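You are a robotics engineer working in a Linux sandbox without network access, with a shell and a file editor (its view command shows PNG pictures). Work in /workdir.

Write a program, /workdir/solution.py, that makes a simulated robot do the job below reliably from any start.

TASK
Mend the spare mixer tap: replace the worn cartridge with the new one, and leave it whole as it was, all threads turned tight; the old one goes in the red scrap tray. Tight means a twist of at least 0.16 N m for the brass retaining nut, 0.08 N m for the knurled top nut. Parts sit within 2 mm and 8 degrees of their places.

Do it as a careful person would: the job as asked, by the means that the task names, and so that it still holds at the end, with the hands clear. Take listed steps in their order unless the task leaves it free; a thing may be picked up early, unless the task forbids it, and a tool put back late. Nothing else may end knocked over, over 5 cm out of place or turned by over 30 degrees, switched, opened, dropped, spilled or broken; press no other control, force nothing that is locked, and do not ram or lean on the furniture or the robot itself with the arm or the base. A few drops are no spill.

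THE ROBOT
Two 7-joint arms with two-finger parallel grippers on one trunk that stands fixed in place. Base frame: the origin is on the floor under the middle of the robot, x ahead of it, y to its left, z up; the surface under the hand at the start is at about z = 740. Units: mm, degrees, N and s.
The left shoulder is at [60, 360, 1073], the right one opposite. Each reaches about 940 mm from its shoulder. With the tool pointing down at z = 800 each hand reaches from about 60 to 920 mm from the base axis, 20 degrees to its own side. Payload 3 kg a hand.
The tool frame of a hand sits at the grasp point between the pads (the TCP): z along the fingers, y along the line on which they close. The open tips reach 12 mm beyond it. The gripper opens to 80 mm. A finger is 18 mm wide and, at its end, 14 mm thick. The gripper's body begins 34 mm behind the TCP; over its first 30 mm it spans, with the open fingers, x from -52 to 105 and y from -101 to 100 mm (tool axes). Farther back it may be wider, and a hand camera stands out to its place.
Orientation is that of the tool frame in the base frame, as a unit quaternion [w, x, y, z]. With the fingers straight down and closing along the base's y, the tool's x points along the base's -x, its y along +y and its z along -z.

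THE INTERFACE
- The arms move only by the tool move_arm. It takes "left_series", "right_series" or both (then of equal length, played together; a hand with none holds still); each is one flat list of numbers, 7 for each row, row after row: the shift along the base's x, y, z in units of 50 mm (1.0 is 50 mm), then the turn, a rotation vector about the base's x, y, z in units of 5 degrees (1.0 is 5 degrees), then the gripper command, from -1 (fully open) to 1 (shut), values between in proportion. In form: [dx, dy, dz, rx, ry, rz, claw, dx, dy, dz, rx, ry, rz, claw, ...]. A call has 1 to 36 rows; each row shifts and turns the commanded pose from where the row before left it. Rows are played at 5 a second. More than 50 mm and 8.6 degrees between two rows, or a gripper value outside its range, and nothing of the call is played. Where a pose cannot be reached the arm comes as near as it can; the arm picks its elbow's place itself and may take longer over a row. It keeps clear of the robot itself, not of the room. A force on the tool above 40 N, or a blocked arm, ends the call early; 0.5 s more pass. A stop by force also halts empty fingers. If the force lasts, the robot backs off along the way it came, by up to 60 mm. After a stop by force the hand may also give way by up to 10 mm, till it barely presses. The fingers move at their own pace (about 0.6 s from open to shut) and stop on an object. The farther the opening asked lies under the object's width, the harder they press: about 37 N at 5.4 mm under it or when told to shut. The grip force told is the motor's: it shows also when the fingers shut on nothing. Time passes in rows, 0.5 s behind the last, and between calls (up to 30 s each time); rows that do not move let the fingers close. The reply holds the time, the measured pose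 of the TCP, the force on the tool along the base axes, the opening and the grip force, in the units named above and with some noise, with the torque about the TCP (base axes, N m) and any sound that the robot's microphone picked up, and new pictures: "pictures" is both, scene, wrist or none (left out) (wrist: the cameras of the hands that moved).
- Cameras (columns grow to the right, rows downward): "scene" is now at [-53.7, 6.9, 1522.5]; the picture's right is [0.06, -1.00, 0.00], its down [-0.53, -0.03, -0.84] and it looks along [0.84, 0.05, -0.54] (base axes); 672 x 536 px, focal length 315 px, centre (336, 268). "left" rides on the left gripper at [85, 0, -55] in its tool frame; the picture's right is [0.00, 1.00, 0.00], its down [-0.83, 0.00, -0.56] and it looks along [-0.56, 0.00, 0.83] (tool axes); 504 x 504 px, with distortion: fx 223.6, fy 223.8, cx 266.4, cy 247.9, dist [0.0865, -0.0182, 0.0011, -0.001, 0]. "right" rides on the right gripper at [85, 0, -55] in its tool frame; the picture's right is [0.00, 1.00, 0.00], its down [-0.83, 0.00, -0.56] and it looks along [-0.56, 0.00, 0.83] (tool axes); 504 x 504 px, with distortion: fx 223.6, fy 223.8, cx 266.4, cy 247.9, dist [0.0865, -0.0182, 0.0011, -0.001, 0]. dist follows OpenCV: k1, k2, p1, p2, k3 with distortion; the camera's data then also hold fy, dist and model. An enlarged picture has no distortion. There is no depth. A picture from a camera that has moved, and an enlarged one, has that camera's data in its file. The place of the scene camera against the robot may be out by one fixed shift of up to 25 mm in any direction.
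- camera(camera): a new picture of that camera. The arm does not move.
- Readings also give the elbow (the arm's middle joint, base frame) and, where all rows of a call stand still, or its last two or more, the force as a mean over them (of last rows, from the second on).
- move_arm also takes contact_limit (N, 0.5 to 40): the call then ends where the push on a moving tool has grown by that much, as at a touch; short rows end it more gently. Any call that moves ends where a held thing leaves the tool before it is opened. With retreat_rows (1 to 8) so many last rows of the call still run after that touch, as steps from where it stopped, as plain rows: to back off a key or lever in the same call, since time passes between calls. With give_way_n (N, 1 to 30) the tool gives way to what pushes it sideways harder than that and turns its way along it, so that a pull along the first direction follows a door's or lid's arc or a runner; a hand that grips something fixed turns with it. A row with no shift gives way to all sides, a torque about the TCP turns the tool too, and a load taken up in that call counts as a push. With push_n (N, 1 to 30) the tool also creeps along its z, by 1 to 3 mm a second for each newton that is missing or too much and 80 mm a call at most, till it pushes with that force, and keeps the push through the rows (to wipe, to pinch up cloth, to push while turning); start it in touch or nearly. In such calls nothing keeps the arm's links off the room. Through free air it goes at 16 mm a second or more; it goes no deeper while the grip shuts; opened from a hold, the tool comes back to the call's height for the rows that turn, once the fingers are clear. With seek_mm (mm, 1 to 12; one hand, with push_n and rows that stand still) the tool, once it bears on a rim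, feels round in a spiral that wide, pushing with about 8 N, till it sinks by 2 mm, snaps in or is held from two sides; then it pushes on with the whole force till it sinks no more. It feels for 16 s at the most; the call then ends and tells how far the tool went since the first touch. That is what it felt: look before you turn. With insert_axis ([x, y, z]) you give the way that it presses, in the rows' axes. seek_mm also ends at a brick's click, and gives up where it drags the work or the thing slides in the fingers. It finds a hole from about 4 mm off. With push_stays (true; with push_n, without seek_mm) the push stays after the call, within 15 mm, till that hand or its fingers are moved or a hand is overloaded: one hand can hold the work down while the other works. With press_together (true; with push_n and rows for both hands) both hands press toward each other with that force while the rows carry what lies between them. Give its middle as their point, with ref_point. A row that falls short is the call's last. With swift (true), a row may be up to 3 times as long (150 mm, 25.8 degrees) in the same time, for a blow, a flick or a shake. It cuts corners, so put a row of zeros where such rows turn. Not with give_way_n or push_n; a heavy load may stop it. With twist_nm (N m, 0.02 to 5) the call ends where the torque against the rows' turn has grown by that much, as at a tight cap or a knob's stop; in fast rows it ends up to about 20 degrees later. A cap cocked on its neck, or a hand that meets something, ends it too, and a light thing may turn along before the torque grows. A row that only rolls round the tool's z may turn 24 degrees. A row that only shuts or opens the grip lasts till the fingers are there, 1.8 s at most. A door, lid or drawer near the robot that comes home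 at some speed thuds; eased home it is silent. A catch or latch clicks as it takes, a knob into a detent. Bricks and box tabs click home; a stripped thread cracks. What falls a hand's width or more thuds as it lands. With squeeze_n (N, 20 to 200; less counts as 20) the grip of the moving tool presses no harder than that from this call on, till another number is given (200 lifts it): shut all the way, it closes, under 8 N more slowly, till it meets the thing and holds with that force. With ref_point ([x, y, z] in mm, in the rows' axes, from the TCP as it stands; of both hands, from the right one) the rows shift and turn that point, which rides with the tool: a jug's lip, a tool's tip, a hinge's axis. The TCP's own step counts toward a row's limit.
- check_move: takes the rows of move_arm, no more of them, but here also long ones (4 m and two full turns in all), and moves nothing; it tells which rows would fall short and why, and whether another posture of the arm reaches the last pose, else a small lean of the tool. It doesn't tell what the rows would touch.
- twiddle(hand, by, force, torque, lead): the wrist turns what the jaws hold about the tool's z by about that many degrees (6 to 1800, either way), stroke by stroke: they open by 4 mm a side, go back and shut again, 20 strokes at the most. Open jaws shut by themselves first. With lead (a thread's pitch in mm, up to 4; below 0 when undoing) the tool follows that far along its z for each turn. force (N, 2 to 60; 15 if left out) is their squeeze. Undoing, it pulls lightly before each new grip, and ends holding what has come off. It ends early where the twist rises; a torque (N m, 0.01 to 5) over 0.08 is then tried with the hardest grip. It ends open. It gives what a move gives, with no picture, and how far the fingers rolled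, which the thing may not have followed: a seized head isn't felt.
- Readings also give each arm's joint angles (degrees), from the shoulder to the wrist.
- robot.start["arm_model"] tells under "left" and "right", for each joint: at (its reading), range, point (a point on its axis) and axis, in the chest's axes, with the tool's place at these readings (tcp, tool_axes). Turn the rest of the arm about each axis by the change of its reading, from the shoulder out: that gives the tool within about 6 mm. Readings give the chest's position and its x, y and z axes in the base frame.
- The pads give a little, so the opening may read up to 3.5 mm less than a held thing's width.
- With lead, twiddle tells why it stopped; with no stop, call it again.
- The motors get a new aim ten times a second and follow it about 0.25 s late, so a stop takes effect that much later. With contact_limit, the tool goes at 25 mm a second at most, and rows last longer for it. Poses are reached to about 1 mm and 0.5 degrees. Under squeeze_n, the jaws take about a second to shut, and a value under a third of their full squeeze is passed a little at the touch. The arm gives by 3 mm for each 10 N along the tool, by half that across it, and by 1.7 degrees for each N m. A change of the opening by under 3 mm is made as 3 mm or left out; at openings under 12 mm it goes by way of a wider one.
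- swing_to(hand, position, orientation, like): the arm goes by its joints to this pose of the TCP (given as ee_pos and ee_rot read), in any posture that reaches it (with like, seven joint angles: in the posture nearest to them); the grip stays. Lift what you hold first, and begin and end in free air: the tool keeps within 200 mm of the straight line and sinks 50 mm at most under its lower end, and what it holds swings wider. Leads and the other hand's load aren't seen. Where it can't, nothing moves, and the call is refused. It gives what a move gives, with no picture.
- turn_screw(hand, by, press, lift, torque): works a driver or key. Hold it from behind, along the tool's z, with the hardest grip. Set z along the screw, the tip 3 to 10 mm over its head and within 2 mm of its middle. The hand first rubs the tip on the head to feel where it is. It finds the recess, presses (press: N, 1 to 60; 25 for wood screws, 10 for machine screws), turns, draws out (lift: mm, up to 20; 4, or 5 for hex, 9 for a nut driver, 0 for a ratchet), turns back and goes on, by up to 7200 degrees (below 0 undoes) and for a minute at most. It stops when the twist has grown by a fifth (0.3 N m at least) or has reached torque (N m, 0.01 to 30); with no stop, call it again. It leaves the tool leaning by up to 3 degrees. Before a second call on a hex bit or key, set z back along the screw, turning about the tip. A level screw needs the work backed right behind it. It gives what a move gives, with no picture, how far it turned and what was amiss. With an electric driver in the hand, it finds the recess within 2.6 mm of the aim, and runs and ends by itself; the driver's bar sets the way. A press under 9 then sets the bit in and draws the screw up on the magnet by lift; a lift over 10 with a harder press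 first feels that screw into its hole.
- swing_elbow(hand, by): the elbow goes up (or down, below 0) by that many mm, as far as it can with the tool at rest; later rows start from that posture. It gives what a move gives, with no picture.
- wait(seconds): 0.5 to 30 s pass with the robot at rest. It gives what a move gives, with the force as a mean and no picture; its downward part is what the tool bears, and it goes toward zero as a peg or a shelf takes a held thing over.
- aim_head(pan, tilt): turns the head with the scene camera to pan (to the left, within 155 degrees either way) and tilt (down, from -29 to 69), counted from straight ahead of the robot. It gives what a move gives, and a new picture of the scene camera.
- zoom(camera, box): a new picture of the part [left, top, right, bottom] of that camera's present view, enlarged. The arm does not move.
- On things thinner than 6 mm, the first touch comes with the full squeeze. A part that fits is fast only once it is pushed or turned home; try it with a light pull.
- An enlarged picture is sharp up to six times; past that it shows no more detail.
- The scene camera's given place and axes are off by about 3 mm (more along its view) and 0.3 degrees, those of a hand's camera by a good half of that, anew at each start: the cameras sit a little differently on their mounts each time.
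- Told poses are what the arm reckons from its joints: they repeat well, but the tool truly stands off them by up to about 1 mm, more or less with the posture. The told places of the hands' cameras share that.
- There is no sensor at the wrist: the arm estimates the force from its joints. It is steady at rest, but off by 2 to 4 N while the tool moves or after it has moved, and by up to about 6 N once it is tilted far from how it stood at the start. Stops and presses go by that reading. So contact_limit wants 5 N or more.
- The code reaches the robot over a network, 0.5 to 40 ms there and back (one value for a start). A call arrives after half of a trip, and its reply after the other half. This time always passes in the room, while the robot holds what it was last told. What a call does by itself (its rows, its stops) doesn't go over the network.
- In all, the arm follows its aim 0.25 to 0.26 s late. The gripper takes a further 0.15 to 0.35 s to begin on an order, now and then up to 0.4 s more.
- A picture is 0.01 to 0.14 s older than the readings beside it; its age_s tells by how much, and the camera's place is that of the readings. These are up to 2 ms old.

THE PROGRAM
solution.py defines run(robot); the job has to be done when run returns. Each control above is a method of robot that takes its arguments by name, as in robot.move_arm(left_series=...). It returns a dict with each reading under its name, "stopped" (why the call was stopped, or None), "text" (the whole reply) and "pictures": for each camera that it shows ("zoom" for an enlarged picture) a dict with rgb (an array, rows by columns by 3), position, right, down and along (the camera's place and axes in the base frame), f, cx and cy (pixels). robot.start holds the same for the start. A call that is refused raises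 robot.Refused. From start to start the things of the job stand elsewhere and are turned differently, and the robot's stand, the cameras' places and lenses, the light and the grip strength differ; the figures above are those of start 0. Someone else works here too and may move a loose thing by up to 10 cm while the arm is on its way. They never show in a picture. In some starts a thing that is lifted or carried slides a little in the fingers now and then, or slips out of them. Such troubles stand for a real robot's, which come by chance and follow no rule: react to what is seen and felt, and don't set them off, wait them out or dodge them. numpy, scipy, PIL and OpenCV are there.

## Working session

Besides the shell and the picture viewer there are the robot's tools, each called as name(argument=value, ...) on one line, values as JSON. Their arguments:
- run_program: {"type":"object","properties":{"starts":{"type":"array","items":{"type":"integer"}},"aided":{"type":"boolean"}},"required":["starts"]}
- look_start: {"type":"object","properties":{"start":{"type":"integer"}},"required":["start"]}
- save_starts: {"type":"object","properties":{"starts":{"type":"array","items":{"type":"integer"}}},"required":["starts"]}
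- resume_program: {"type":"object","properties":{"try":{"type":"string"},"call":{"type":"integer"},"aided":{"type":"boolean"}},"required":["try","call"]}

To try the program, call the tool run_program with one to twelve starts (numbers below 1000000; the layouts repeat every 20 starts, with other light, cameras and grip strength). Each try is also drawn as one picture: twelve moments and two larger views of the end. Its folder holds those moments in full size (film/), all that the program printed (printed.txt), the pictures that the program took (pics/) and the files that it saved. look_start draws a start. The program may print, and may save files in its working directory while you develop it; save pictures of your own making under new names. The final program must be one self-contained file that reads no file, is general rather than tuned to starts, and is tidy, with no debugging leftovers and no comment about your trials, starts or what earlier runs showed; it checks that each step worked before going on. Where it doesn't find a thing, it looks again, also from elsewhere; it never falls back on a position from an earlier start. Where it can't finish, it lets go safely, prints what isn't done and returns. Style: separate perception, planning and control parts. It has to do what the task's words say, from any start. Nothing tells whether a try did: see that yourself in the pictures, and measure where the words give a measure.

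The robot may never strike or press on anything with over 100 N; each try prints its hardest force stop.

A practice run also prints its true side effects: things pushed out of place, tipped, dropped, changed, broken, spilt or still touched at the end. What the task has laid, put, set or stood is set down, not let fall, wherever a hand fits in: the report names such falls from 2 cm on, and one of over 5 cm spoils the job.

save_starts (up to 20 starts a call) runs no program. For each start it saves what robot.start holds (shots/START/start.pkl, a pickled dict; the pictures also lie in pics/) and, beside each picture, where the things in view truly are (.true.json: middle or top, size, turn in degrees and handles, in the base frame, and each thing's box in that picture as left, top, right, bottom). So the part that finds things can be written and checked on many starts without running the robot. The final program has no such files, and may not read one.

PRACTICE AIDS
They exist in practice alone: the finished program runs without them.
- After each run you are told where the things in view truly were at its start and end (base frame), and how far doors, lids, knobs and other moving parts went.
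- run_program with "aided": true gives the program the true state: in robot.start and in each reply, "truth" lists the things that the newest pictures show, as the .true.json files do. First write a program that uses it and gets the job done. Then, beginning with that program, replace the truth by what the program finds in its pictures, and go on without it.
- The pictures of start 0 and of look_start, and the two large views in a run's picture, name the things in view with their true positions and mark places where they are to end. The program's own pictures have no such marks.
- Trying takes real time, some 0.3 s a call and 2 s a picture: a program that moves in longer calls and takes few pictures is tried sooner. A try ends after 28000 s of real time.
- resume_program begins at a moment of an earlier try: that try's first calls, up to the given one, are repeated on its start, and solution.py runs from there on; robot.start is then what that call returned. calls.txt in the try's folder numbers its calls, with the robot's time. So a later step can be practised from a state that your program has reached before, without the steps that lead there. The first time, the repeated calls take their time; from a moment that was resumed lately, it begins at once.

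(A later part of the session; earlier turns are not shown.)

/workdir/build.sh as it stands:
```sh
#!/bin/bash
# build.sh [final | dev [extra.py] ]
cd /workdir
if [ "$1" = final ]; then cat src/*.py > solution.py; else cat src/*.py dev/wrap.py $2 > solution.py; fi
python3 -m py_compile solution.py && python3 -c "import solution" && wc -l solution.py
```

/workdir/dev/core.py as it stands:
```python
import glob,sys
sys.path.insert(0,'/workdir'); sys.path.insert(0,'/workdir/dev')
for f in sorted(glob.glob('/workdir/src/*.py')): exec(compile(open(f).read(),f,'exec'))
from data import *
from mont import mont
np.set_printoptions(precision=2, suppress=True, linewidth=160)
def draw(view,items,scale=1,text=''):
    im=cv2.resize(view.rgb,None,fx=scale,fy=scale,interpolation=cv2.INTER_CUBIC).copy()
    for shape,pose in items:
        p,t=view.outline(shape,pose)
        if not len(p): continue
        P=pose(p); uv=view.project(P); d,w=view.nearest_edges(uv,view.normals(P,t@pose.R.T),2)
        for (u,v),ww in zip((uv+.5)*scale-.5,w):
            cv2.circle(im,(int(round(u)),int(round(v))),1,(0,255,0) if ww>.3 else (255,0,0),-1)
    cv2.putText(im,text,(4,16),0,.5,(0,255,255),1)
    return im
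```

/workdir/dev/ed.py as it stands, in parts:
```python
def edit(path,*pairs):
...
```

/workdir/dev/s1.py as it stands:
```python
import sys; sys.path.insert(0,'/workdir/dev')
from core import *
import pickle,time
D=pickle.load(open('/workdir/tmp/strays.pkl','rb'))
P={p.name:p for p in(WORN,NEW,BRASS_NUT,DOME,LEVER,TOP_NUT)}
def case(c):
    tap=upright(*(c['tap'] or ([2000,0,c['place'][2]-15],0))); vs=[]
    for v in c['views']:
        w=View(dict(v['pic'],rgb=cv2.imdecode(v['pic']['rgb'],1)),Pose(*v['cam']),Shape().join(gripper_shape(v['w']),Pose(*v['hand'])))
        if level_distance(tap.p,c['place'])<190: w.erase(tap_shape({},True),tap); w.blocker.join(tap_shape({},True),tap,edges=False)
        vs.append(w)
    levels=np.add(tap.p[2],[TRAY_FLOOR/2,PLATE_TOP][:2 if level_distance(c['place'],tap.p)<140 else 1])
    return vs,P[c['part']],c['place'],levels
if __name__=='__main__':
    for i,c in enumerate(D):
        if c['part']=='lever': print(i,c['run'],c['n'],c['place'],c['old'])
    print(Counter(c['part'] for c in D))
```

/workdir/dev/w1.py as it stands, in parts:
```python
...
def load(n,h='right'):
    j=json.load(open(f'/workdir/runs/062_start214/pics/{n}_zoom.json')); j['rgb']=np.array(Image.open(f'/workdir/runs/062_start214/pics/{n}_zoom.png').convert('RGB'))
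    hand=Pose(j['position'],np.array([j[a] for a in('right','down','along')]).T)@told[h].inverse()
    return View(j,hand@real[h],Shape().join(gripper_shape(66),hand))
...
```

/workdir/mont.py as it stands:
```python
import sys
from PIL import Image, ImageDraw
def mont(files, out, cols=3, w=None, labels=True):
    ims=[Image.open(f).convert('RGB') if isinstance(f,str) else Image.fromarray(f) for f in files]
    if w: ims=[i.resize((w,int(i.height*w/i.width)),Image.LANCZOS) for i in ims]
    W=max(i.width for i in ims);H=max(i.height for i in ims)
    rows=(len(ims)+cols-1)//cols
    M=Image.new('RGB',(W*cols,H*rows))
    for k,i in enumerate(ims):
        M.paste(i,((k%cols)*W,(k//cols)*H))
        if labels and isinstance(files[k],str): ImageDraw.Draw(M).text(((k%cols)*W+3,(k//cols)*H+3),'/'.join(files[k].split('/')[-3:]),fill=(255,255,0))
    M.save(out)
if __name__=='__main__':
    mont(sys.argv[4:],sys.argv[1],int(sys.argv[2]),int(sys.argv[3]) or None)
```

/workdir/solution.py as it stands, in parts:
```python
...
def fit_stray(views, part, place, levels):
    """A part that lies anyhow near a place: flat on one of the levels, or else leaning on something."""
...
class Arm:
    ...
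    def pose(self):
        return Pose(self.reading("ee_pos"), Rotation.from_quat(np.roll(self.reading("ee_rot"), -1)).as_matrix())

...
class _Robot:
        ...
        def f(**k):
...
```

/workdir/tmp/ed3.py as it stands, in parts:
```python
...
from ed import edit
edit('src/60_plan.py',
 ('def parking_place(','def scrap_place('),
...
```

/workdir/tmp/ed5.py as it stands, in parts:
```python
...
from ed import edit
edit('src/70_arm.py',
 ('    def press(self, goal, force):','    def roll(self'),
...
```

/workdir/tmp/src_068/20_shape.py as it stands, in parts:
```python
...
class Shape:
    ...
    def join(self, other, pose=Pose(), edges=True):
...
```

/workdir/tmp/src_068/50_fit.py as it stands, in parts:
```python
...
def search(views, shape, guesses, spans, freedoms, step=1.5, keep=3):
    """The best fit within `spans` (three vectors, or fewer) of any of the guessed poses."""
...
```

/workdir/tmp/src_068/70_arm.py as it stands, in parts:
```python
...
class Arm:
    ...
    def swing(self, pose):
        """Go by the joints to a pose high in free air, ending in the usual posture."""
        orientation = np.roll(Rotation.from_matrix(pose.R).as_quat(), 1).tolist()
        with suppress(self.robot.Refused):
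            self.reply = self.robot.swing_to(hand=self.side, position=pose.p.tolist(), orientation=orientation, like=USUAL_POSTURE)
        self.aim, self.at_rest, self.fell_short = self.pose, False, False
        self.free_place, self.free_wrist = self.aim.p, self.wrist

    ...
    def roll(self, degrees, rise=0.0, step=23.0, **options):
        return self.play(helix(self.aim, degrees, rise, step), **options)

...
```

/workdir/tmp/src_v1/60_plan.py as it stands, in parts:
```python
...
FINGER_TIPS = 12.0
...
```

```bash
cd /workdir; python3 - <<'E'
import sys; sys.path.insert(0,'dev')
import pickle
D=pickle.load(open('tmp/strays.pkl','rb'))
for i in (100,135,138,143,146,153,156,159,162,165,168): print(i,D[i]['run'],D[i]['tap'],D[i]['place'])
E
./build.sh final; python3 -m pyflakes solution.py 2>&1 | head; python3 -c "import solution"; awk 'length>130' solution.py | wc -l; wc -l solution.py; grep -n 'open(\|print(\|imwrite' solution.py; cp solution.py tmp/final_069.py; free -m; df -h . | tail -1
```

```text
100 052_start106 ([752.38, 75.35, 744.34], -0.2) [ 746.13 -154.53  759.42]
135 061_start0 None [806.33 165.43 782.78]
138 061_start0 None [840.   377.1  774.07]
143 061_start1 None [702.7  432.4  769.31]
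146 061_start2 None [824.99 400.9  784.44]
153 061_start3 None [747.5  452.3  769.71]
156 061_start4 None [841.64 379.32 764.66]
159 061_start6 None [739.37 136.56 781.31]
162 061_start6 None [752.81 345.72 772.54]
165 061_start7 None [692.7 387.7 780.5]
168 061_start9 None [682.2  577.3  769.09]
1924 solution.py
python3.13: No module named pyflakes
2
1924 solution.py
1900:                print(f"Setback: {trouble}")
1910:                print(f"While clearing the hands: {trouble}")
1920:        print(f"Not done: {undone}." if agenda else "The tap is mended, and the worn cartridge is in the scrap tray.")
               total        used        free      shared  buff/cache   available
Mem:            3984         482        3273          13         504        3501
Swap:              0           0           0
/dev/vda        252G   12G   70G  15% /
```

```bash
cd /workdir/dev; cat > s5.py <<'E'
from s1 import *
for i in map(int,sys.argv[1:]):
    c=D[i]; c['tap']=([2000,0,c['place'][2]-35],0); a=case(c); t=time.process_time(); f=fit_stray(*a)
    print(i,c['old'],'| %.2f'%f.score,f.pose.p,round(f.pose.yaw),round(f.pose.tilt),'%.1fs'%(time.process_time()-t),flush=True)
E
(python3 s5.py 135 143 146 153 156 & python3 s5.py 138 159 162 165 168; wait); awk 'length>130' ../solution.py
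```

```text
135 [0.72, 817.8, 165.29, 762.65, -3.3, 10.7, 11.0] | 0.59 [817.83 165.3  762.77] 177 11 89.2s
138 [0.71, 847.27, 378.81, 753.15, 179.7, 44.3, 44.0] | 0.71 [847.27 378.81 753.15] 180 44 88.9s
143 [0.76, 700.97, 430.82, 739.4, -0.5, 0.0, 0.0] | 0.76 [700.97 430.82 739.4 ] 0 0 12.7s
159 [0.72, 749.75, 143.0, 760.25, 7.4, 0.0, 0.0] | 0.78 [749.73 143.02 760.31] 2 0 13.4s
146 [0.74, 825.22, 401.14, 754.01, 9.9, 0.0, 0.0] | 0.74 [825.22 401.14 754.01] 10 0 13.7s
162 [0.69, 749.82, 344.58, 742.88, 1.6, 0.0, 0.0] | 0.68 [749.82 344.58 742.88] 2 0 13.1s
153 [0.75, 745.73, 453.04, 740.87, 1.2, 0.0, 0.0] | 0.75 [745.73 453.04 740.87] 1 0 13.0s
156 [0.71, 842.14, 379.76, 734.69, -0.1, 0.0, 0.0] | 0.71 [842.14 379.76 734.69] 0 0 10.9s
165 [0.75, 692.33, 387.64, 750.99, 3.0, 0.0, 0.0] | 0.75 [692.32 387.64 750.99] 3 0 13.2s
168 [0.72, 680.92, 576.54, 739.08, 103.7, 0.0, 0.0] | 0.72 [680.92 576.54 739.08] 104 0 12.8s
    low, high = boxes[..., 0] - (1.5, 2.5, np.inf), np.minimum(boxes[..., 1] + (1.5, 2.5, 2.5), (np.inf, np.inf, FINGER_TIPS - 1.5))
            self.reply = self.robot.swing_to(hand=self.side, position=pose.p.tolist(), orientation=orientation, like=USUAL_POSTURE)
```

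```bash
cd /workdir; python3 - <<'E'
import sys; sys.path.insert(0,'dev')
from ed import edit
edit('src/60_plan.py','''    low, high = boxes[..., 0] - (1.5, 2.5, np.inf), np.minimum(boxes[..., 1] + (1.5, 2.5, 2.5), (np.inf, np.inf, FINGER_TIPS - 1.5))
''','''    low = boxes[..., 0] - (1.5, 2.5, np.inf)
    high = np.minimum(boxes[..., 1] + (1.5, 2.5, 2.5), (np.inf, np.inf, FINGER_TIPS - 1.5))
''')
edit('src/70_arm.py','''        orientation = np.roll(Rotation.from_matrix(pose.R).as_quat(), 1).tolist()
''','''        place, quaternion = pose.p.tolist(), np.roll(Rotation.from_matrix(pose.R).as_quat(), 1).tolist()
''','position=pose.p.tolist(), orientation=orientation,','position=place, orientation=quaternion,')
E
TAP='(733,178,731.5,6.7)' python3 dev/mock.py 2>&1 | tail -8; ./build.sh final; cp solution.py tmp/final_069.py; grep -n -A7 'def swing' solution.py; ps aux --sort=-%mem | head -4 | cut -c1-200
```

```text
The tap is mended, and the worn cartridge is in the scrap tray.
467.9999999999913 dict_values([np.float64(0.7727272727276482), np.float64(0.0)])
worn cartridge [ -16.28 -257.      4.  ] yaw 0.0 tilt 0.0
brass nut [  0.01  -0.01 122.3 ] yaw 0.8 tilt 0.0
dome cover [  0.03  -0.01 128.5 ] yaw -0.0 tilt 0.0
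lever [  0.03  -0.01 147.  ] yaw 0.0 tilt 0.0
top nut [  0.09  -0.02 161.  ] yaw -9.5 tilt 0.0
new cartridge [ 0.03 -0.   86.5 ] yaw 0.0 tilt 0.0
1925 solution.py
1363:    def swing(self, pose):
1364-        """Go by the joints to a pose high in free air, ending in the usual posture."""
1365-        place, quaternion = pose.p.tolist(), np.roll(Rotation.from_matrix(pose.R).as_quat(), 1).tolist()
1366-        with suppress(self.robot.Refused):
1367-            self.reply = self.robot.swing_to(hand=self.side, position=place, orientation=quaternion, like=USUAL_POSTURE)
1368-        self.aim, self.at_rest, self.fell_short = self.pose, False, False
1369-        self.free_place, self.free_wrist = self.aim.p, self.wrist
1370-
USER       PID %CPU %MEM    VSZ   RSS TTY      STAT START   TIME COMMAND
root         1  0.3  0.3  67688 14932 ?        S<Ll Jan03   5:52 /process_api --firecracker-init --addr 0.0.0.0:2024 --max-ws-buffer-size 32768 --block-local-connections --log-vsock-port 5002 --contro
agent      450  0.0  0.1   6320  5356 ?        Ss   Jan03   0:00 bash /dev/fd/3
```

run_program(starts=[400,401,402,403,404,405,406,407,408,409])

```text
start 400: the program ran to its end; ended at 662 s after 406 calls; force stops 0; side effects: none; picture: runs/069_start400/film.png
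truly, at the start (base frame, mm): spare mixer tap middle [813.0, 119.0, 796.0], turned -93.0 degrees; new cartridge middle [839.0, 378.0, 778.0], turned -93.0 degrees; tap lever middle [792.0, 120.0, 889.0], turned -93.0 degrees; dome cover middle [824.0, 118.0, 869.0], turned -93.0 degrees; knurled top nut middle [824.0, 118.0, 899.0], turned -93.0 degrees; red scrap tray top [823.0, -185.0, 736.0], turned -68.0 degrees; scrap tray middle [823.0, -185.0, 744.0], turned -68.0 degrees
truly, at the end (base frame, mm): spare mixer tap middle [813.0, 119.0, 796.0], turned -93.0 degrees; new cartridge middle [824.0, 119.0, 859.0], turned -90.0 degrees; tap lever middle [792.0, 120.0, 889.0], turned -93.0 degrees; dome cover middle [824.0, 118.0, 869.0], turned -93.0 degrees; knurled top nut middle [824.0, 118.0, 899.0], turned -84.0 degrees; worn cartridge middle [814.0, -176.0, 776.0], turned -128.0 degrees; red scrap tray top [823.0, -185.0, 736.0], turned -68.0 degrees
Setback: the brass nut is not where it was
Setback: the brass nut has shifted in the fingers
The tap is mended, and the worn cartridge is in the scrap tray.

start 401: the program ran to its end; ended at 574 s after 347 calls; force stops 0; side effects: none; picture: runs/069_start401/film.png
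truly, at the start (base frame, mm): spare mixer tap middle [723.0, 177.0, 795.0], turned -83.0 degrees; new cartridge middle [703.0, 432.0, 777.0], turned -87.0 degrees; tap lever middle [702.0, 174.0, 888.0], turned -83.0 degrees; dome cover middle [734.0, 178.0, 868.0], turned -83.0 degrees; knurled top nut middle [734.0, 178.0, 899.0], turned -83.0 degrees; red scrap tray top [751.0, -114.0, 735.0], turned -81.0 degrees; spares tray middle [703.0, 432.0, 740.0], turned -87.0 degrees
truly, at the end (base frame, mm): spare mixer tap middle [723.0, 177.0, 795.0], turned -83.0 degrees; new cartridge middle [734.0, 179.0, 858.0], turned -81.0 degrees; tap lever middle [702.0, 175.0, 888.0], turned -83.0 degrees; dome cover middle [734.0, 178.0, 868.0], turned -83.0 degrees; knurled top nut middle [734.0, 178.0, 899.0], turned -84.0 degrees; worn cartridge middle [717.0, -80.0, 776.0], turned -84.0 degrees; red scrap tray top [751.0, -114.0, 735.0], turned -81.0 degrees
The tap is mended, and the worn cartridge is in the scrap tray.

start 402: the program ran to its end; ended at 699 s after 397 calls; force stops 0; side effects: none; picture: runs/069_start402/film.png
truly, at the start (base frame, mm): spare mixer tap middle [799.0, 135.0, 809.0], turned -92.0 degrees; new cartridge middle [824.0, 402.0, 791.0], turned -81.0 degrees; tap lever middle [778.0, 136.0, 902.0], turned -92.0 degrees; dome cover middle [810.0, 135.0, 882.0], turned -92.0 degrees; knurled top nut middle [810.0, 135.0, 912.0], turned -92.0 degrees; red scrap tray top [806.0, -174.0, 749.0], turned -99.0 degrees; scrap tray middle [806.0, -174.0, 757.0], turned -99.0 degrees
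truly, at the end (base frame, mm): spare mixer tap middle [799.0, 135.0, 809.0], turned -92.0 degrees; new cartridge middle [810.0, 134.0, 872.0], turned -89.0 degrees; tap lever middle [778.0, 134.0, 902.0], turned -89.0 degrees; dome cover middle [810.0, 135.0, 882.0], turned -92.0 degrees; knurled top nut middle [810.0, 135.0, 912.0], turned -93.0 degrees; worn cartridge middle [815.0, -146.0, 789.0], turned -119.0 degrees; red scrap tray top [806.0, -174.0, 749.0], turned -99.0 degrees
Setback: the lever slipped out of the fingers
The tap is mended, and the worn cartridge is in the scrap tray.

start 403: the program ran to its end; ended at 590 s after 350 calls; force stops 0; side effects: none; picture: runs/069_start403/film.png
truly, at the start (base frame, mm): spare mixer tap middle [734.0, 190.0, 812.0], turned -91.0 degrees; new cartridge middle [747.0, 453.0, 794.0], turned -90.0 degrees; tap lever middle [713.0, 190.0, 905.0], turned -91.0 degrees; dome cover middle [745.0, 189.0, 885.0], turned -91.0 degrees; knurled top nut middle [745.0, 189.0, 915.0], turned -91.0 degrees; red scrap tray top [750.0, -121.0, 752.0], turned -72.0 degrees; scrap tray middle [750.0, -121.0, 760.0], turned -72.0 degrees; spares tray middle [747.0, 453.0, 757.0], turned -90.0 degrees
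truly, at the end (base frame, mm): spare mixer tap middle [734.0, 190.0, 812.0], turned -91.0 degrees; new cartridge middle [745.0, 190.0, 875.0], turned -88.0 degrees; tap lever middle [712.0, 190.0, 905.0], turned -91.0 degrees; dome cover middle [745.0, 190.0, 885.0], turned -91.0 degrees; knurled top nut middle [745.0, 190.0, 915.0], turned -83.0 degrees; worn cartridge middle [714.0, -90.0, 793.0], turned -90.0 degrees; red scrap tray top [750.0, -121.0, 752.0], turned -72.0 degrees
The tap is mended, and the worn cartridge is in the scrap tray.

start 404: the program ran to its end; ended at 632 s after 386 calls; force stops 0; side effects: none; picture: runs/069_start404/film.png
truly, at the start (base frame, mm): spare mixer tap middle [812.0, 121.0, 811.0], turned -95.0 degrees; new cartridge middle [844.0, 381.0, 793.0], turned -92.0 degrees; tap lever middle [791.0, 123.0, 905.0], turned -95.0 degrees; dome cover middle [823.0, 120.0, 885.0], turned -95.0 degrees; knurled top nut middle [823.0, 120.0, 915.0], turned -95.0 degrees; red scrap tray top [811.0, -179.0, 751.0], turned -113.0 degrees; scrap tray middle [811.0, -179.0, 760.0], turned -113.0 degrees
truly, at the end (base frame, mm): spare mixer tap middle [813.0, 122.0, 811.0], turned -98.0 degrees; new cartridge middle [824.0, 120.0, 875.0], turned -95.0 degrees; tap lever middle [791.0, 124.0, 905.0], turned -98.0 degrees; dome cover middle [824.0, 120.0, 885.0], turned -88.0 degrees; knurled top nut middle [824.0, 120.0, 915.0], turned -80.0 degrees; worn cartridge middle [797.0, -197.0, 769.0], turned -95.0 degrees; red scrap tray top [811.0, -179.0, 751.0], turned -113.0 degrees
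Setback: the worn cartridge slipped out of the fingers
The tap is mended, and the worn cartridge is in the scrap tray.

start 405: the program ran to its end; ended at 662 s after 409 calls; force stops 0; side effects: none; picture: runs/069_start405/film.png
truly, at the start (base frame, mm): spare mixer tap middle [804.0, 115.0, 795.0], turned -92.0 degrees; new cartridge middle [819.0, 381.0, 777.0], turned -89.0 degrees; tap lever middle [783.0, 115.0, 888.0], turned -92.0 degrees; dome cover middle [815.0, 114.0, 868.0], turned -92.0 degrees; knurled top nut middle [815.0, 114.0, 898.0], turned -92.0 degrees; red scrap tray top [830.0, -185.0, 735.0], turned -83.0 degrees; scrap tray middle [830.0, -185.0, 743.0], turned -83.0 degrees
truly, at the end (base frame, mm): spare mixer tap middle [804.0, 115.0, 795.0], turned -91.0 degrees; new cartridge middle [815.0, 115.0, 858.0], turned -88.0 degrees; tap lever middle [783.0, 115.0, 888.0], turned -91.0 degrees; dome cover middle [815.0, 115.0, 868.0], turned -92.0 degrees; knurled top nut middle [815.0, 115.0, 898.0], turned -101.0 degrees; worn cartridge middle [811.0, -226.0, 776.0], turned -91.0 degrees; red scrap tray top [830.0, -185.0, 735.0], turned -83.0 degrees
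Setback: the top nut does not go on
Setback: the top nut does not go on
The tap is mended, and the worn cartridge is in the scrap tray.

start 406: the program ran to its end; ended at 590 s after 355 calls; force stops 0; side effects: none; picture: runs/069_start406/film.png
truly, at the start (base frame, mm): spare mixer tap middle [741.0, 75.0, 808.0], turned -90.0 degrees; new cartridge middle [754.0, 346.0, 790.0], turned -84.0 degrees; tap lever middle [720.0, 75.0, 902.0], turned -90.0 degrees; dome cover middle [753.0, 75.0, 882.0], turned -90.0 degrees; knurled top nut middle [753.0, 75.0, 912.0], turned -90.0 degrees; red scrap tray top [778.0, -212.0, 748.0], turned -95.0 degrees; scrap tray middle [778.0, -212.0, 757.0], turned -95.0 degrees; spares tray middle [754.0, 346.0, 753.0], turned -84.0 degrees
truly, at the end (base frame, mm): spare mixer tap middle [741.0, 76.0, 808.0], turned -91.0 degrees; new cartridge middle [752.0, 76.0, 872.0], turned -87.0 degrees; tap lever middle [720.0, 75.0, 902.0], turned -89.0 degrees; dome cover middle [753.0, 75.0, 882.0], turned -78.0 degrees; knurled top nut middle [753.0, 75.0, 912.0], turned -95.0 degrees; worn cartridge middle [781.0, -188.0, 789.0], turned -126.0 degrees; red scrap tray top [778.0, -212.0, 748.0], turned -95.0 degrees
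The tap is mended, and the worn cartridge is in the scrap tray.

start 407: the program ran to its end; ended at 585 s after 348 calls; force stops 0; side effects: none; picture: runs/069_start407/film.png
truly, at the start (base frame, mm): spare mixer tap middle [673.0, 99.0, 811.0], turned -91.0 degrees; new cartridge middle [692.0, 387.0, 793.0], turned -87.0 degrees; tap lever middle [652.0, 100.0, 904.0], turned -91.0 degrees; dome cover middle [684.0, 99.0, 884.0], turned -91.0 degrees; knurled top nut middle [684.0, 99.0, 915.0], turned -91.0 degrees; red scrap tray top [699.0, -193.0, 751.0], turned -95.0 degrees; spares tray middle [692.0, 387.0, 756.0], turned -87.0 degrees; scrap tray middle [699.0, -193.0, 760.0], turned -95.0 degrees
truly, at the end (base frame, mm): spare mixer tap middle [673.0, 99.0, 811.0], turned -91.0 degrees; new cartridge middle [684.0, 99.0, 874.0], turned -88.0 degrees; tap lever middle [652.0, 99.0, 904.0], turned -90.0 degrees; dome cover middle [684.0, 99.0, 884.0], turned -92.0 degrees; knurled top nut middle [684.0, 99.0, 915.0], turned -83.0 degrees; worn cartridge middle [674.0, -153.0, 792.0], turned -91.0 degrees; red scrap tray top [699.0, -193.0, 751.0], turned -95.0 degrees; spares tray middle [692.0, 387.0, 756.0], turned -87.0 degrees
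The tap is mended, and the worn cartridge is in the scrap tray.

start 408: the program ran to its end; ended at 573 s after 352 calls; force stops 0; side effects: none; picture: runs/069_start408/film.png
truly, at the start (base frame, mm): spare mixer tap middle [687.0, 71.0, 800.0], turned -92.0 degrees; new cartridge middle [711.0, 341.0, 782.0], turned -88.0 degrees; tap lever middle [666.0, 72.0, 893.0], turned -92.0 degrees; dome cover middle [698.0, 70.0, 873.0], turned -92.0 degrees; knurled top nut middle [698.0, 70.0, 903.0], turned -92.0 degrees; red scrap tray top [703.0, -237.0, 740.0], turned -105.0 degrees; spares tray middle [711.0, 341.0, 745.0], turned -88.0 degrees; scrap tray middle [703.0, -237.0, 748.0], turned -105.0 degrees
truly, at the end (base frame, mm): spare mixer tap middle [687.0, 71.0, 800.0], turned -92.0 degrees; new cartridge middle [698.0, 71.0, 863.0], turned -89.0 degrees; tap lever middle [666.0, 71.0, 893.0], turned -91.0 degrees; dome cover middle [698.0, 71.0, 873.0], turned -93.0 degrees; knurled top nut middle [698.0, 71.0, 903.0], turned -90.0 degrees; worn cartridge middle [690.0, -194.0, 780.0], turned -131.0 degrees; red scrap tray top [703.0, -237.0, 740.0], turned -105.0 degrees
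The tap is mended, and the worn cartridge is in the scrap tray.

start 409: the program ran to its end; ended at 578 s after 360 calls; force stops 0; side effects: none; picture: runs/069_start409/film.png
truly, at the start (base frame, mm): spare mixer tap middle [691.0, 305.0, 807.0], turned -85.0 degrees; new cartridge middle [682.0, 577.0, 789.0], turned -76.0 degrees; tap lever middle [670.0, 303.0, 900.0], turned -85.0 degrees; dome cover middle [703.0, 305.0, 880.0], turned -85.0 degrees; knurled top nut middle [703.0, 305.0, 910.0], turned -85.0 degrees; red scrap tray top [749.0, 7.0, 747.0], turned -92.0 degrees; scrap tray middle [749.0, 7.0, 755.0], turned -92.0 degrees
truly, at the end (base frame, mm): spare mixer tap middle [692.0, 305.0, 807.0], turned -85.0 degrees; new cartridge middle [703.0, 306.0, 870.0], turned -82.0 degrees; tap lever middle [671.0, 302.0, 900.0], turned -84.0 degrees; dome cover middle [703.0, 306.0, 880.0], turned -86.0 degrees; knurled top nut middle [703.0, 306.0, 910.0], turned -82.0 degrees; worn cartridge middle [727.0, 45.0, 788.0], turned -85.0 degrees; red scrap tray top [749.0, 7.0, 747.0], turned -92.0 degrees
The tap is mended, and the worn cartridge is in the scrap tray.
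```

```bash
cd /workdir; ls runs/069_start405; tail -110 runs/069_start405/calls.txt | cut -c1-160; ls runs/069_start405/pics/*.png | tail -22 | xargs -n1 basename | tr '\n' ' '
```

```text
calls.txt
film
film.png
pics
printed.txt
solution.py
300 475.1 s wait
301 475.1 s zoom
302 475.2 s zoom
303 476.6 s move_arm
304 477.6 s wait
305 480.5 s move_arm
306 481.2 s move_arm
307 481.9 s move_arm
308 482.7 s move_arm
309 483.4 s move_arm
310 484.1 s move_arm
311 484.9 s move_arm
312 486.6 s move_arm
313 487.9 s move_arm
314 489.0 s move_arm
315 490.1 s wait
316 490.1 s zoom
317 490.4 s zoom
318 494.4 s check_move
319 496.6 s move_arm
320 497.6 s wait
321 497.6 s zoom
322 497.9 s check_move
323 499.2 s move_arm
324 500.2 s wait
325 501.8 s move_arm
326 503.4 s move_arm
327 506.5 s move_arm
328 509.8 s move_arm
329 510.9 s wait
330 510.9 s zoom
331 511.0 s zoom
332 511.8 s move_arm
333 512.8 s wait
334 514.5 s move_arm
335 515.3 s move_arm
336 516.0 s move_arm
337 516.7 s move_arm
338 523.3 s move_arm
339 524.0 s move_arm
340 530.5 s move_arm
341 531.2 s move_arm
342 532.0 s move_arm
343 533.6 s move_arm
344 536.4 s move_arm
345 537.4 s wait
346 537.4 s zoom
347 538.2 s move_arm
348 539.2 s wait
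349 539.2 s zoom
350 539.4 s zoom
351 540.3 s move_arm
352 541.3 s wait
353 543.0 s move_arm
354 543.8 s move_arm
355 544.5 s move_arm
356 545.2 s move_arm
357 546.0 s move_arm
358 552.5 s move_arm
359 553.2 s move_arm
360 559.7 s move_arm
361 560.5 s move_arm
362 561.2 s move_arm
363 562.1 s move_arm
364 563.0 s move_arm
365 565.8 s move_arm
366 566.8 s wait
367 566.8 s zoom
368 567.6 s move_arm
369 568.6 s wait
370 568.6 s zoom
371 568.8 s zoom
372 569.5 s move_arm
373 570.5 s wait
374 572.3 s move_arm
375 573.0 s move_arm
376 573.7 s move_arm
377 574.5 s move_arm
378 575.2 s move_arm
379 575.9 s move_arm
380 582.4 s move_arm
381 583.1 s move_arm
382 583.9 s move_arm
383 584.8 s move_arm
384 587.7 s move_arm
385 590.7 s move_arm
386 595.2 s move_arm
387 597.9 s move_arm
388 602.4 s move_arm
389 605.6 s move_arm
390 610.3 s move_arm
391 613.0 s move_arm
392 617.8 s move_arm
393 620.5 s move_arm
394 625.2 s move_arm
395 627.2 s move_arm
396 639.3 s twiddle
397 642.6 s move_arm
398 644.8 s move_arm
399 646.5 s move_arm
400 649.0 s move_arm
401 650.5 s move_arm
402 651.5 s wait
403 651.5 s zoom
404 651.9 s zoom
405 652.9 s move_arm
406 653.9 s wait
407 653.9 s zoom
408 654.1 s zoom
409 661.7 s move_arm
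308_zoom.png 309_zoom.png 327_zoom.png 328_zoom.png 332_zoom.png 342_zoom.png 343_zoom.png 357_zoom.png 358_zoom.png 363_zoom.png 372_zoom.png 373_zoom.png 389_zoom.png 392_zoom.png 393_zoom.png 411_zoom.png 414_zoom.png 415_zoom.png 450_zoom.png 451_zoom.png 454_zoom.png 455_zoom.png 
```

```bash
cd /workdir; python3 mont.py tmp/m.png 5 380 $(ls runs/069_start405/pics/*.png | tail -20)
```

```text
(no output)
```

View /workdir/tmp/m.png

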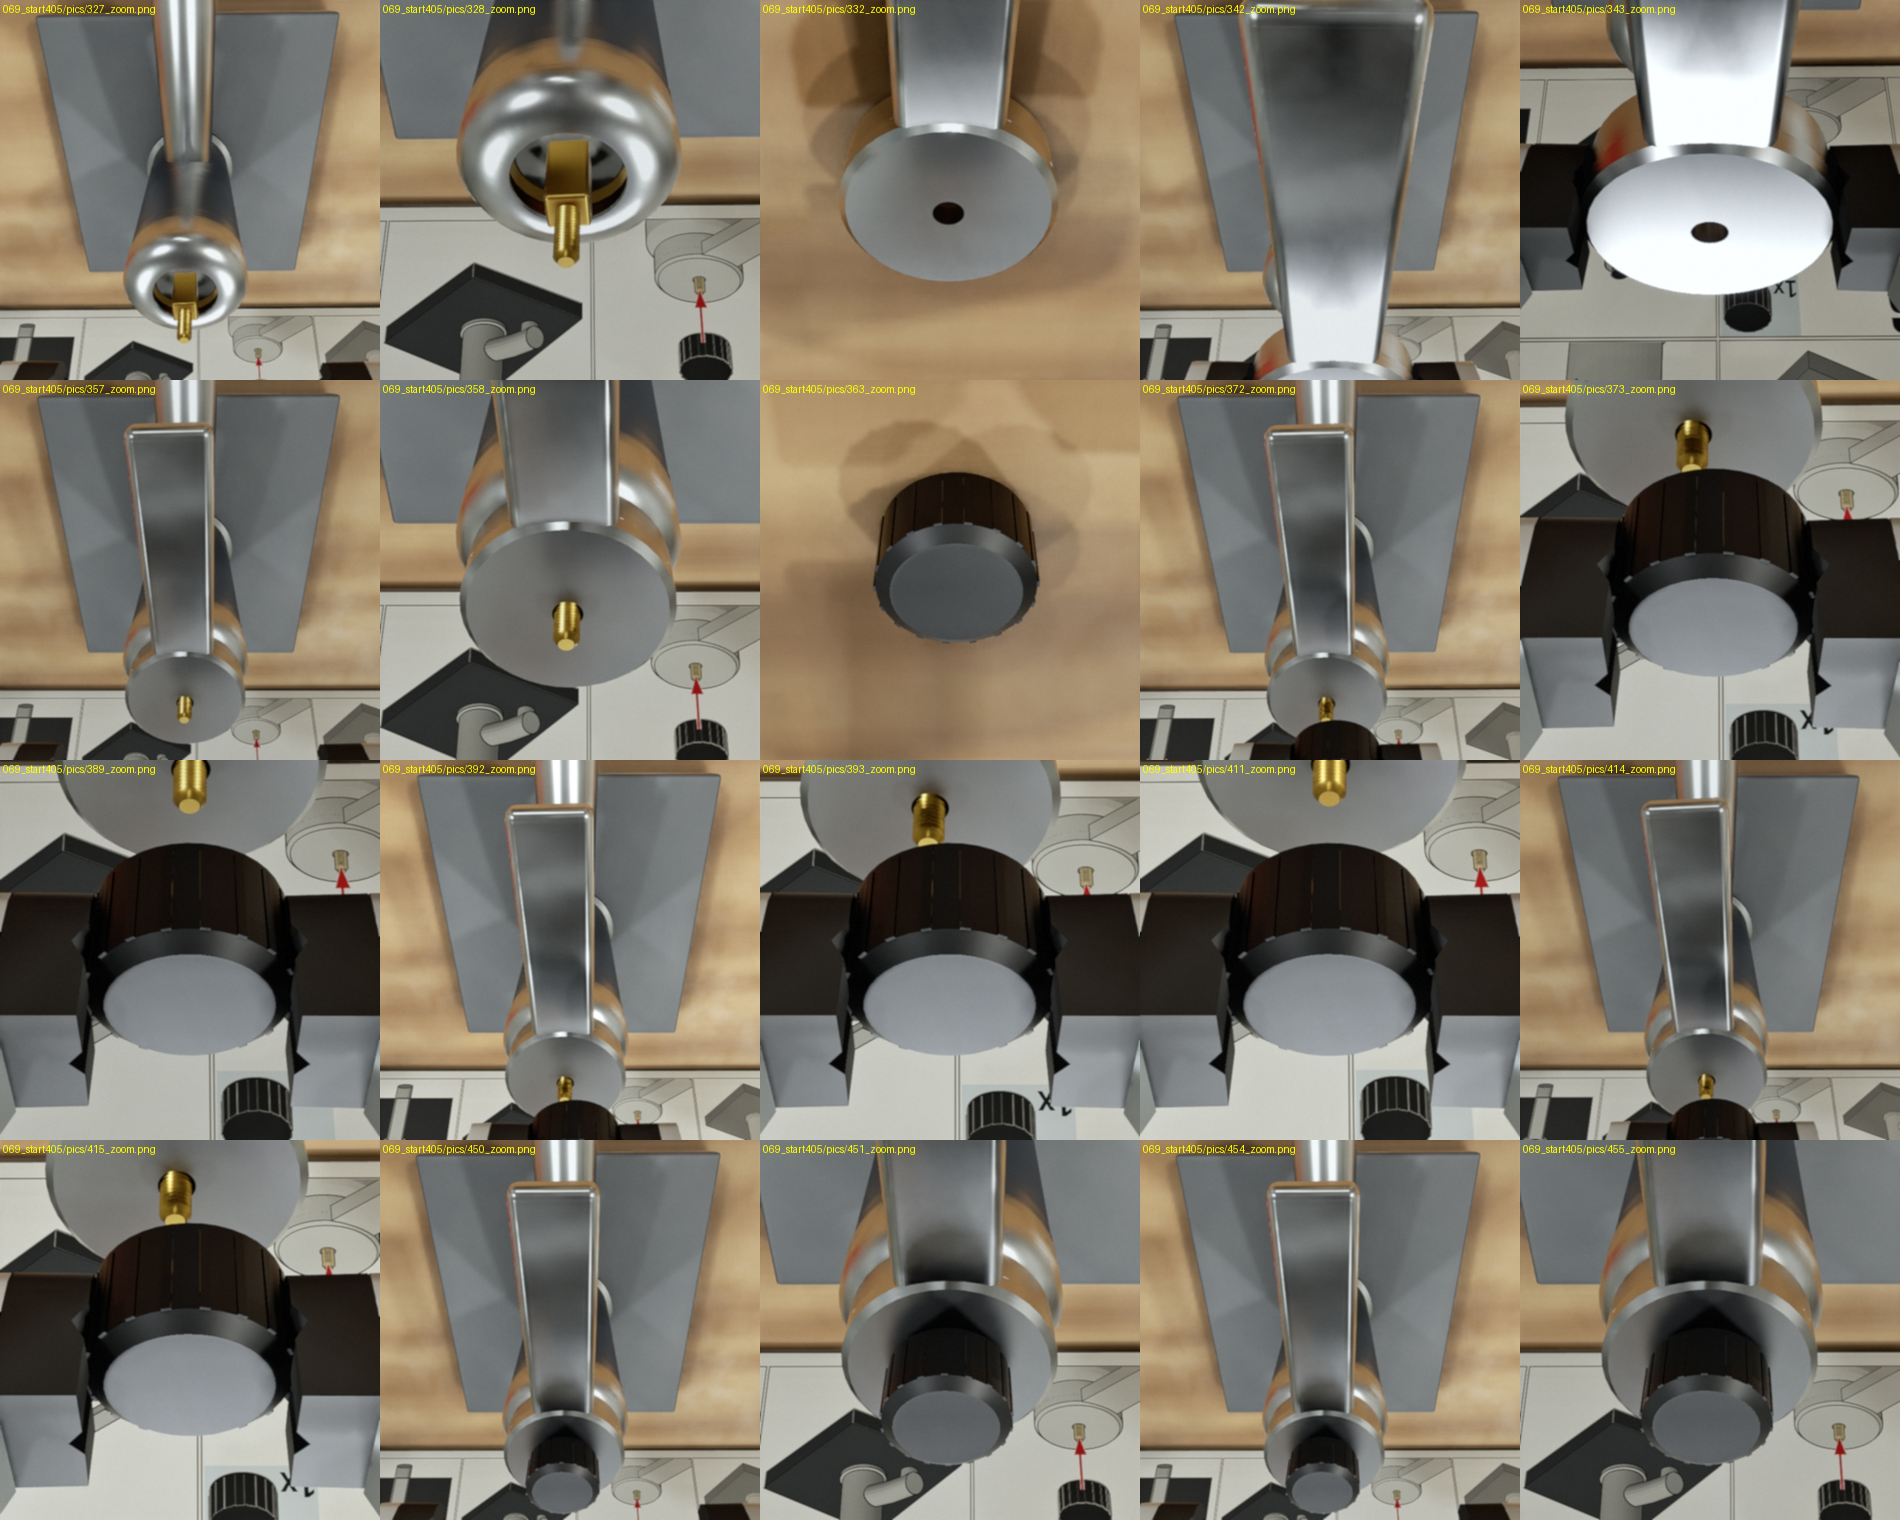

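```bash
cd /workdir; ./build.sh dev; python3 - <<'E'
import glob,re,numpy as np
for f in sorted(glob.glob('runs/0[56]*/log.txt')):
    L=open(f).read().split('\n'); part=None
    for i,l in enumerate(L):
        if l.startswith('> install'): part=l[10:]
        if '= put' in l and part=='top nut':
            j=i-1; zs=[]
            while 'contact_limit' in L[j]:
                m=re.search(r't [\d.]+ \[(.*?)\].*F \[(.*?)\]',L[j]); zs.append((float(m[1].split()[2]),float(m[2].split(',')[2]),'n30' in L[j])); j-=1
            a=[float(x) for x in re.findall(r'-?\d+\.?\d*',l)]; g=zs[0][0]-a[2]+3.2
            print(f[5:-8],a,' '.join(f"{'W'*w}{z-g:.1f}({F:.0f})" for z,F,w in zs[::-1]))
E
```

```text
2009 solution.py
050_start0 [0.14, -0.22, 2.54] 7.4(0) 4.7(-0) 2.5(0) 2.2(3) 2.1(7) 2.0(8) -0.7(6) -0.8(7) -0.8(9) -0.7(2)
050_start22 [0.14, -0.63, 1.8] 6.8(0) 4.7(-2) 2.3(0) 1.8(4) 1.7(7) 1.6(8) W-1.4(0) -1.4(4) -1.4(7) -1.4(-1)
050_start47 [0.44, 0.22, 2.34] 6.3(0) 4.4(-0) 2.3(1) 2.3(4) 1.9(8) 1.8(9) W-0.9(0) -0.9(6) -0.9(8) -0.9(-1)
050_start62 [0.36, -0.04, 2.3] 7.7(0) 4.9(0) 2.8(-0) 2.4(2) 2.2(6) 2.1(8) 2.0(7) 1.9(9) W-0.9(2) -0.9(5) -0.9(9) -0.9(-1)
050_start8 [0.88, 0.19, 1.15] 6.6(2) 4.6(2) 2.0(2) 1.5(5) 1.5(8) W-2.1(-1) -2.1(4) -2.1(7) -2.1(3)
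050_start81 [0.46, -0.42, 2.96] 7.4(-0) 4.8(0) 2.7(0) -0.2(13) -0.2(0)
050_start83 [0.61, 0.13, 3.08] 6.1(1) 4.1(1) 1.6(1) -0.1(-0) -0.1(4) -0.1(7) -0.1(-0)
050_start84 [-0.47, 0.38, 2.03] 6.6(0) 4.5(1) 2.5(2) 2.0(4) 1.7(6) 1.6(8) 1.6(9) W-1.1(6) -1.0(7) -1.1(8) -1.2(2)
050_start85 [0.26, -0.13, 4.64] 6.9(0) 4.5(0) 2.1(1) 1.6(4) 1.5(8) 1.4(9) 1.4(1)
050_start86 [1.22, -0.04, 1.79] 6.7(0) 4.4(-1) 1.8(-1) 1.4(2) 1.2(5) -1.4(5) -1.4(8) -1.4(10) -1.4(-0)
050_start87 [0.88, -0.3, 2.4] 6.7(-1) 4.6(-1) 2.7(1) 1.7(4) -0.8(2) -0.8(8) -0.8(0)
050_start89 [0.42, 0.06, 2.44] 7.1(1) 5.0(1) 2.5(1) 2.0(4) -0.8(4) -0.8(8) -0.8(1)
051_start22 [0.48, -0.1, 1.86] 7.0(1) 4.8(0) 2.1(1) 1.4(2) 1.4(4) -1.4(4) -1.4(7) -1.4(8) -1.3(-1)
051_start4 [0.73, 0.32, 2.52] 6.5(3) 4.3(3) 3.2(4) 2.8(7) 2.7(8) W-0.6(2) -0.7(5) -0.7(8) -0.7(2)
051_start8 [0.77, 0.16, 1.97] 6.9(1) 4.4(2) 2.3(3) 1.8(6) 1.6(8) W-1.1(-0) -1.2(5) -1.2(9) -1.2(2)
051_start86 [0.17, -0.26, 2.07] 6.4(-0) 4.5(-0) 2.4(1) 1.9(4) 1.7(7) 1.7(7) 0.2(2) -1.1(9) -1.1(1)
051_start89 [1.33, -0.22, 1.64] 7.1(-1) 4.9(-1) 2.5(-1) 1.9(2) 1.1(5) -1.6(3) -1.6(7) -1.6(-1)
051_start89 [0.75, -0.15, 2.79] 7.6(0) 4.9(0) 2.6(1) -0.5(1) -0.5(4) -0.5(9) -0.4(0)
052_start102 [1.12, 0.18, 2.69] 6.6(0) 4.4(1) 3.1(2) 2.4(5) -0.5(5) -0.5(7) -0.6(9) -0.5(1)
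052_start106 [0.7, -0.01, 2.44] 6.5(1) 4.5(1) 2.7(2) 1.9(6) 1.9(8) 1.7(9) W-0.8(1) -0.8(4) -0.9(9) -0.8(-0)
052_start107 [0.89, -0.17, 2.48] 7.6(4) 4.6(4) 2.5(5) 2.0(8) 2.0(10) W-0.7(-3) -0.7(1) -0.7(7) -0.7(-1)
052_start108 [1.18, -0.36, 2.59] 7.0(-1) 4.5(0) 2.4(0) 0.3(0) -0.6(2) -0.6(8) -0.6(-1)
052_start109 [0.3, -0.06, 3.77] 7.5(3) 5.3(2) 3.3(5) 0.6(4) 0.6(9) 0.6(3)
056_start14 [0.76, 0.17, 2.2] 6.1(3) 4.3(2) 2.2(0) -1.0(2) -1.0(4) -1.0(9) -1.0(3)
056_start34 [0.72, -0.28, 2.26] 7.6(-1) 4.8(-1) 2.7(-0) 1.9(2) 1.7(4) -0.9(3) -0.9(7) -0.9(-1)
056_start54 [0.42, 0.31, 2.57] 7.5(2) 5.2(2) 2.9(2) 2.1(5) 1.0(3) -0.6(8) -0.6(10) -0.6(2)
060_start26 [0.78, -0.06, 2.99] 7.7(0) 4.8(1) 2.6(2) 0.5(2) -0.2(5) -0.3(9) -0.2(1)
060_start30 [0.4, 0.2, 2.44] 7.2(0) 5.2(1) 3.0(1) 2.3(4) 2.3(8) 2.0(9) W-0.8(3) -0.8(6) -0.8(8) -0.8(1)
060_start31 [0.69, -0.3, 2.54] 6.8(-0) 4.9(-0) 3.1(1) 2.6(5) 2.5(7) 2.3(8) W-0.7(-0) -0.7(5) -0.7(8) -0.7(0)
060_start32 [0.93, 0.06, 2.81] 7.0(1) 4.6(1) 2.9(2) 2.9(6) 2.4(9) W-0.4(1) -0.4(5) -0.4(9) -0.4(1)
060_start33 [0.56, 0.05, 2.55] 6.8(3) 4.6(2) 2.9(4) 1.9(7) -0.7(4) -0.7(9) -0.7(2)
060_start35 [0.19, -0.11, 2.61] 7.2(3) 4.9(3) 2.8(2) 2.3(6) 2.0(7) 1.9(9) W-0.6(2) -0.6(6) -0.6(7) -0.6(2)
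060_start36 [0.44, -0.18, 2.35] 7.1(2) 4.2(2) 2.6(3) 1.9(6) 1.8(8) 1.7(9) W-0.9(2) -0.9(5) -0.9(9) -0.9(1)
060_start37 [-0.44, -0.22, 2.56] 7.0(-1) 5.0(-1) 2.8(-0) 2.2(3) 2.1(6) 2.0(8) W-0.6(4) -0.6(8) -0.6(2)
060_start38 [0.6, -0.54, 2.2] 7.5(2) 5.1(2) 3.0(1) 2.4(4) -0.8(4) -0.8(8) -0.9(9) -1.0(2)
060_start40 [0.7, 0.1, 2.93] 7.1(0) 4.3(0) 2.6(1) 2.2(3) -0.4(4) -0.4(8) -0.3(1)
060_start74 [0.52, -0.13, 2.44] 6.5(-1) 4.2(-1) 2.5(2) 1.8(4) 1.8(6) 1.7(8) W-0.8(4) -0.8(7) -0.8(8) -0.8(2)
060_start94 [-0.08, 0.03, 2.59] 6.9(0) 5.0(0) 3.1(2) 3.0(6) 2.8(7) 2.3(9) W-0.6(0) -0.6(5) -0.6(8) -0.6(1)
063_start214 [0.75, -0.12, 2.59] 6.7(0) 4.2(0) 2.5(2) 1.9(5) -0.7(3) -0.7(7) -0.7(8) -0.6(1)
064_start310 [0.98, -0.45, 2.51] 6.6(1) 4.1(0) 2.3(1) 1.5(5) -0.7(4) -0.7(8) -0.7(9) -0.7(2)
064_start311 [0.94, -0.02, 2.81] 6.6(2) 4.5(2) 2.4(3) 2.2(6) -0.4(3) -0.4(8) -0.4(2)
064_start312 [1.13, -0.3, 2.46] 7.5(2) 4.9(1) 2.8(2) 2.2(5) -0.8(2) -0.8(7) -0.8(9) -0.7(1)
064_start315 [0.87, 0.38, 2.53] 7.8(1) 4.6(1) 2.4(2) -0.6(-1) -0.7(3) -0.7(6) -0.7(0)
064_start316 [0.09, -0.05, 2.62] 6.4(0) 4.1(0) 2.8(2) 2.8(6) 2.6(7) 2.3(9) W-0.6(-0) -0.6(5) -0.6(8) -0.6(0)
064_start317 [0.75, 0.04, 2.67] 7.5(2) 5.1(2) 2.6(3) 2.0(7) -0.5(2) -0.4(6) -0.5(8) -0.5(-1)
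064_start318 [0.59, -0.16, 2.2] 7.4(1) 4.7(1) 2.7(1) 2.6(5) 2.2(7) 2.0(9) W-1.0(2) -1.0(5) -1.0(8) -1.0(0)
064_start319 [1.0, 0.08, 2.98] 6.9(-2) 4.6(-1) 2.4(1) 2.4(4) 2.3(6) -0.2(4) -0.2(6) -0.2(0)
064_start320 [1.0, -0.37, 2.86] 7.4(0) 4.5(1) 3.0(2) 2.5(5) 2.2(6) -0.3(6) -0.3(7) -0.3(8) -0.3(1)
064_start321 [0.52, 0.29, 2.25] 7.0(0) 4.4(0) 3.4(1) 2.2(4) 1.8(7) 1.8(7) -1.0(6) -1.0(8) -1.0(1)
064_start322 [0.19, -0.01, 2.6] 6.3(-2) 4.4(-2) 2.6(-2) 2.5(2) 2.4(5) 2.1(6) W-0.6(-0) -0.6(3) -0.6(6) -0.6(-2)
064_start323 [0.13, -0.26, 2.78] 6.3(1) 4.4(2) 3.3(4) 3.2(9) W0.3(1) -0.4(3) -0.4(7) -0.4(9) -0.4(1)
065_start324 [1.05, -0.14, 3.08] 6.9(1) 4.4(1) 2.6(3) -0.1(1) -0.1(6) -0.1(7) -0.1(1)
065_start325 [0.34, -0.08, 2.82] 6.8(2) 4.6(2) 2.8(4) 2.1(6) 2.0(8) W-0.3(0) -0.3(3) -0.4(7) -0.4(0)
065_start326 [1.57, -0.04, 2.33] 7.0(-0) 4.7(0) 2.9(2) 2.8(7) 2.5(8) W-0.9(-2) -0.9(3) -0.9(7) -0.9(1)
065_start327 [0.96, 0.62, 2.42] 7.1(0) 4.6(2) 2.4(2) 2.0(4) 0.9(3) -0.8(6) -0.9(10) -0.8(0)
065_start328 [0.82, -0.2, 2.03] 7.2(2) 4.9(2) 2.5(2) 1.2(4) -1.2(3) -1.2(8) -1.2(1)
065_start329 [0.88, -0.14, 2.72] 6.8(1) 4.7(3) 2.2(1) -0.5(2) -0.5(5) -0.5(10) -0.5(1)
065_start330 [0.62, -0.31, 2.62] 7.3(-0) 4.5(0) 2.7(2) 2.3(6) -0.6(4) -0.6(7) -0.6(9) -0.6(2)
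065_start331 [0.93, 0.07, 2.84] 7.5(0) 5.0(-1) 2.5(1) -0.5(-2) -0.5(2) -0.5(7) -0.4(-1)
065_start333 [1.03, 0.21, 2.08] 7.1(0) 4.1(1) 2.4(2) 1.7(4) -1.1(3) -1.1(6) -1.1(9) -1.1(0)
065_start334 [1.25, -0.22, 2.88] 6.7(1) 4.1(2) 2.8(3) -0.3(1) -0.4(6) -0.3(7) -0.3(1)
065_start335 [1.03, -0.22, 2.77] 7.1(2) 4.4(1) 2.4(2) -0.4(1) -0.4(4) -0.4(8) -0.4(1)
067_start0 [0.09, -0.08, 2.6] 6.8(0) 4.5(0) 2.5(1) 2.1(4) 1.9(8) 1.8(9) W-0.5(3) -0.6(7) -0.6(8) -0.6(1)
067_start14 [1.04, 0.01, 2.7] 7.2(1) 5.0(1) 2.5(1) 0.1(1) -0.5(4) -0.5(9) -0.5(1)
067_start17 [0.92, -0.02, 2.29] 6.6(0) 4.5(-1) 2.2(-0) 1.8(4) -0.9(4) -0.9(9) -0.9(0)
067_start19 [0.71, 0.32, 3.29] 7.3(3) 4.4(2) 3.1(3) 2.5(6) 2.5(9) W0.1(1) 0.1(6) 0.1(8) 0.1(1)
068_start336 [0.56, 0.09, 2.93] 7.2(-0) 4.9(-0) 2.8(0) 2.3(4) -0.3(5) -0.3(7) -0.3(9) -0.3(-1)
068_start337 [0.37, -0.17, 2.53] 7.2(1) 4.4(1) 2.8(2) 2.6(5) 2.3(9) W-0.7(0) -0.7(6) -0.7(8) -0.7(1)
068_start338 [0.07, 0.12, 2.75] 6.6(2) 4.2(2) 2.5(3) -0.4(3) -0.5(8) -0.5(8) -0.5(2)
068_start339 [0.7, 0.67, 2.3] 6.4(2) 4.2(2) 2.2(2) -0.9(0) -0.9(5) -0.9(8) -0.9(2)
068_start340 [0.37, -0.64, 3.32] 6.9(2) 4.1(2) 2.4(3) 1.9(6) 1.9(7) 1.9(9) W0.0(3) 0.0(6) 0.0(8) 0.1(2)
068_start342 [0.93, -0.07, 2.24] 6.9(0) 4.6(-0) 2.2(-1) -1.0(-1) -1.0(3) -1.0(6) -1.0(0)
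068_start343 [0.18, 0.0, 2.95] 7.3(3) 4.8(4) 2.9(4) 2.2(7) 2.2(8) W-0.2(1) -0.2(5) -0.4(8) -0.2(2)
068_start344 [-0.09, 0.29, 2.46] 6.8(-1) 4.6(-0) 2.8(3) 2.2(6) 2.1(8) W-0.6(2) -0.7(5) -0.7(7) -0.7(2)
068_start345 [0.77, -0.17, 2.48] 7.1(-1) 4.1(-1) 2.0(-1) -0.7(-1) -0.7(2) -0.7(6) -0.7(-1)
068_start346 [0.65, 0.36, 2.57] 6.2(-1) 4.3(-0) 2.5(1) -0.6(-1) -0.6(3) -0.6(7) -0.6(0)
068_start347 [1.03, -0.19, 2.98] 7.0(2) 4.7(0) 2.8(1) -0.2(2) -0.3(5) -0.2(8) -0.2(2)
```

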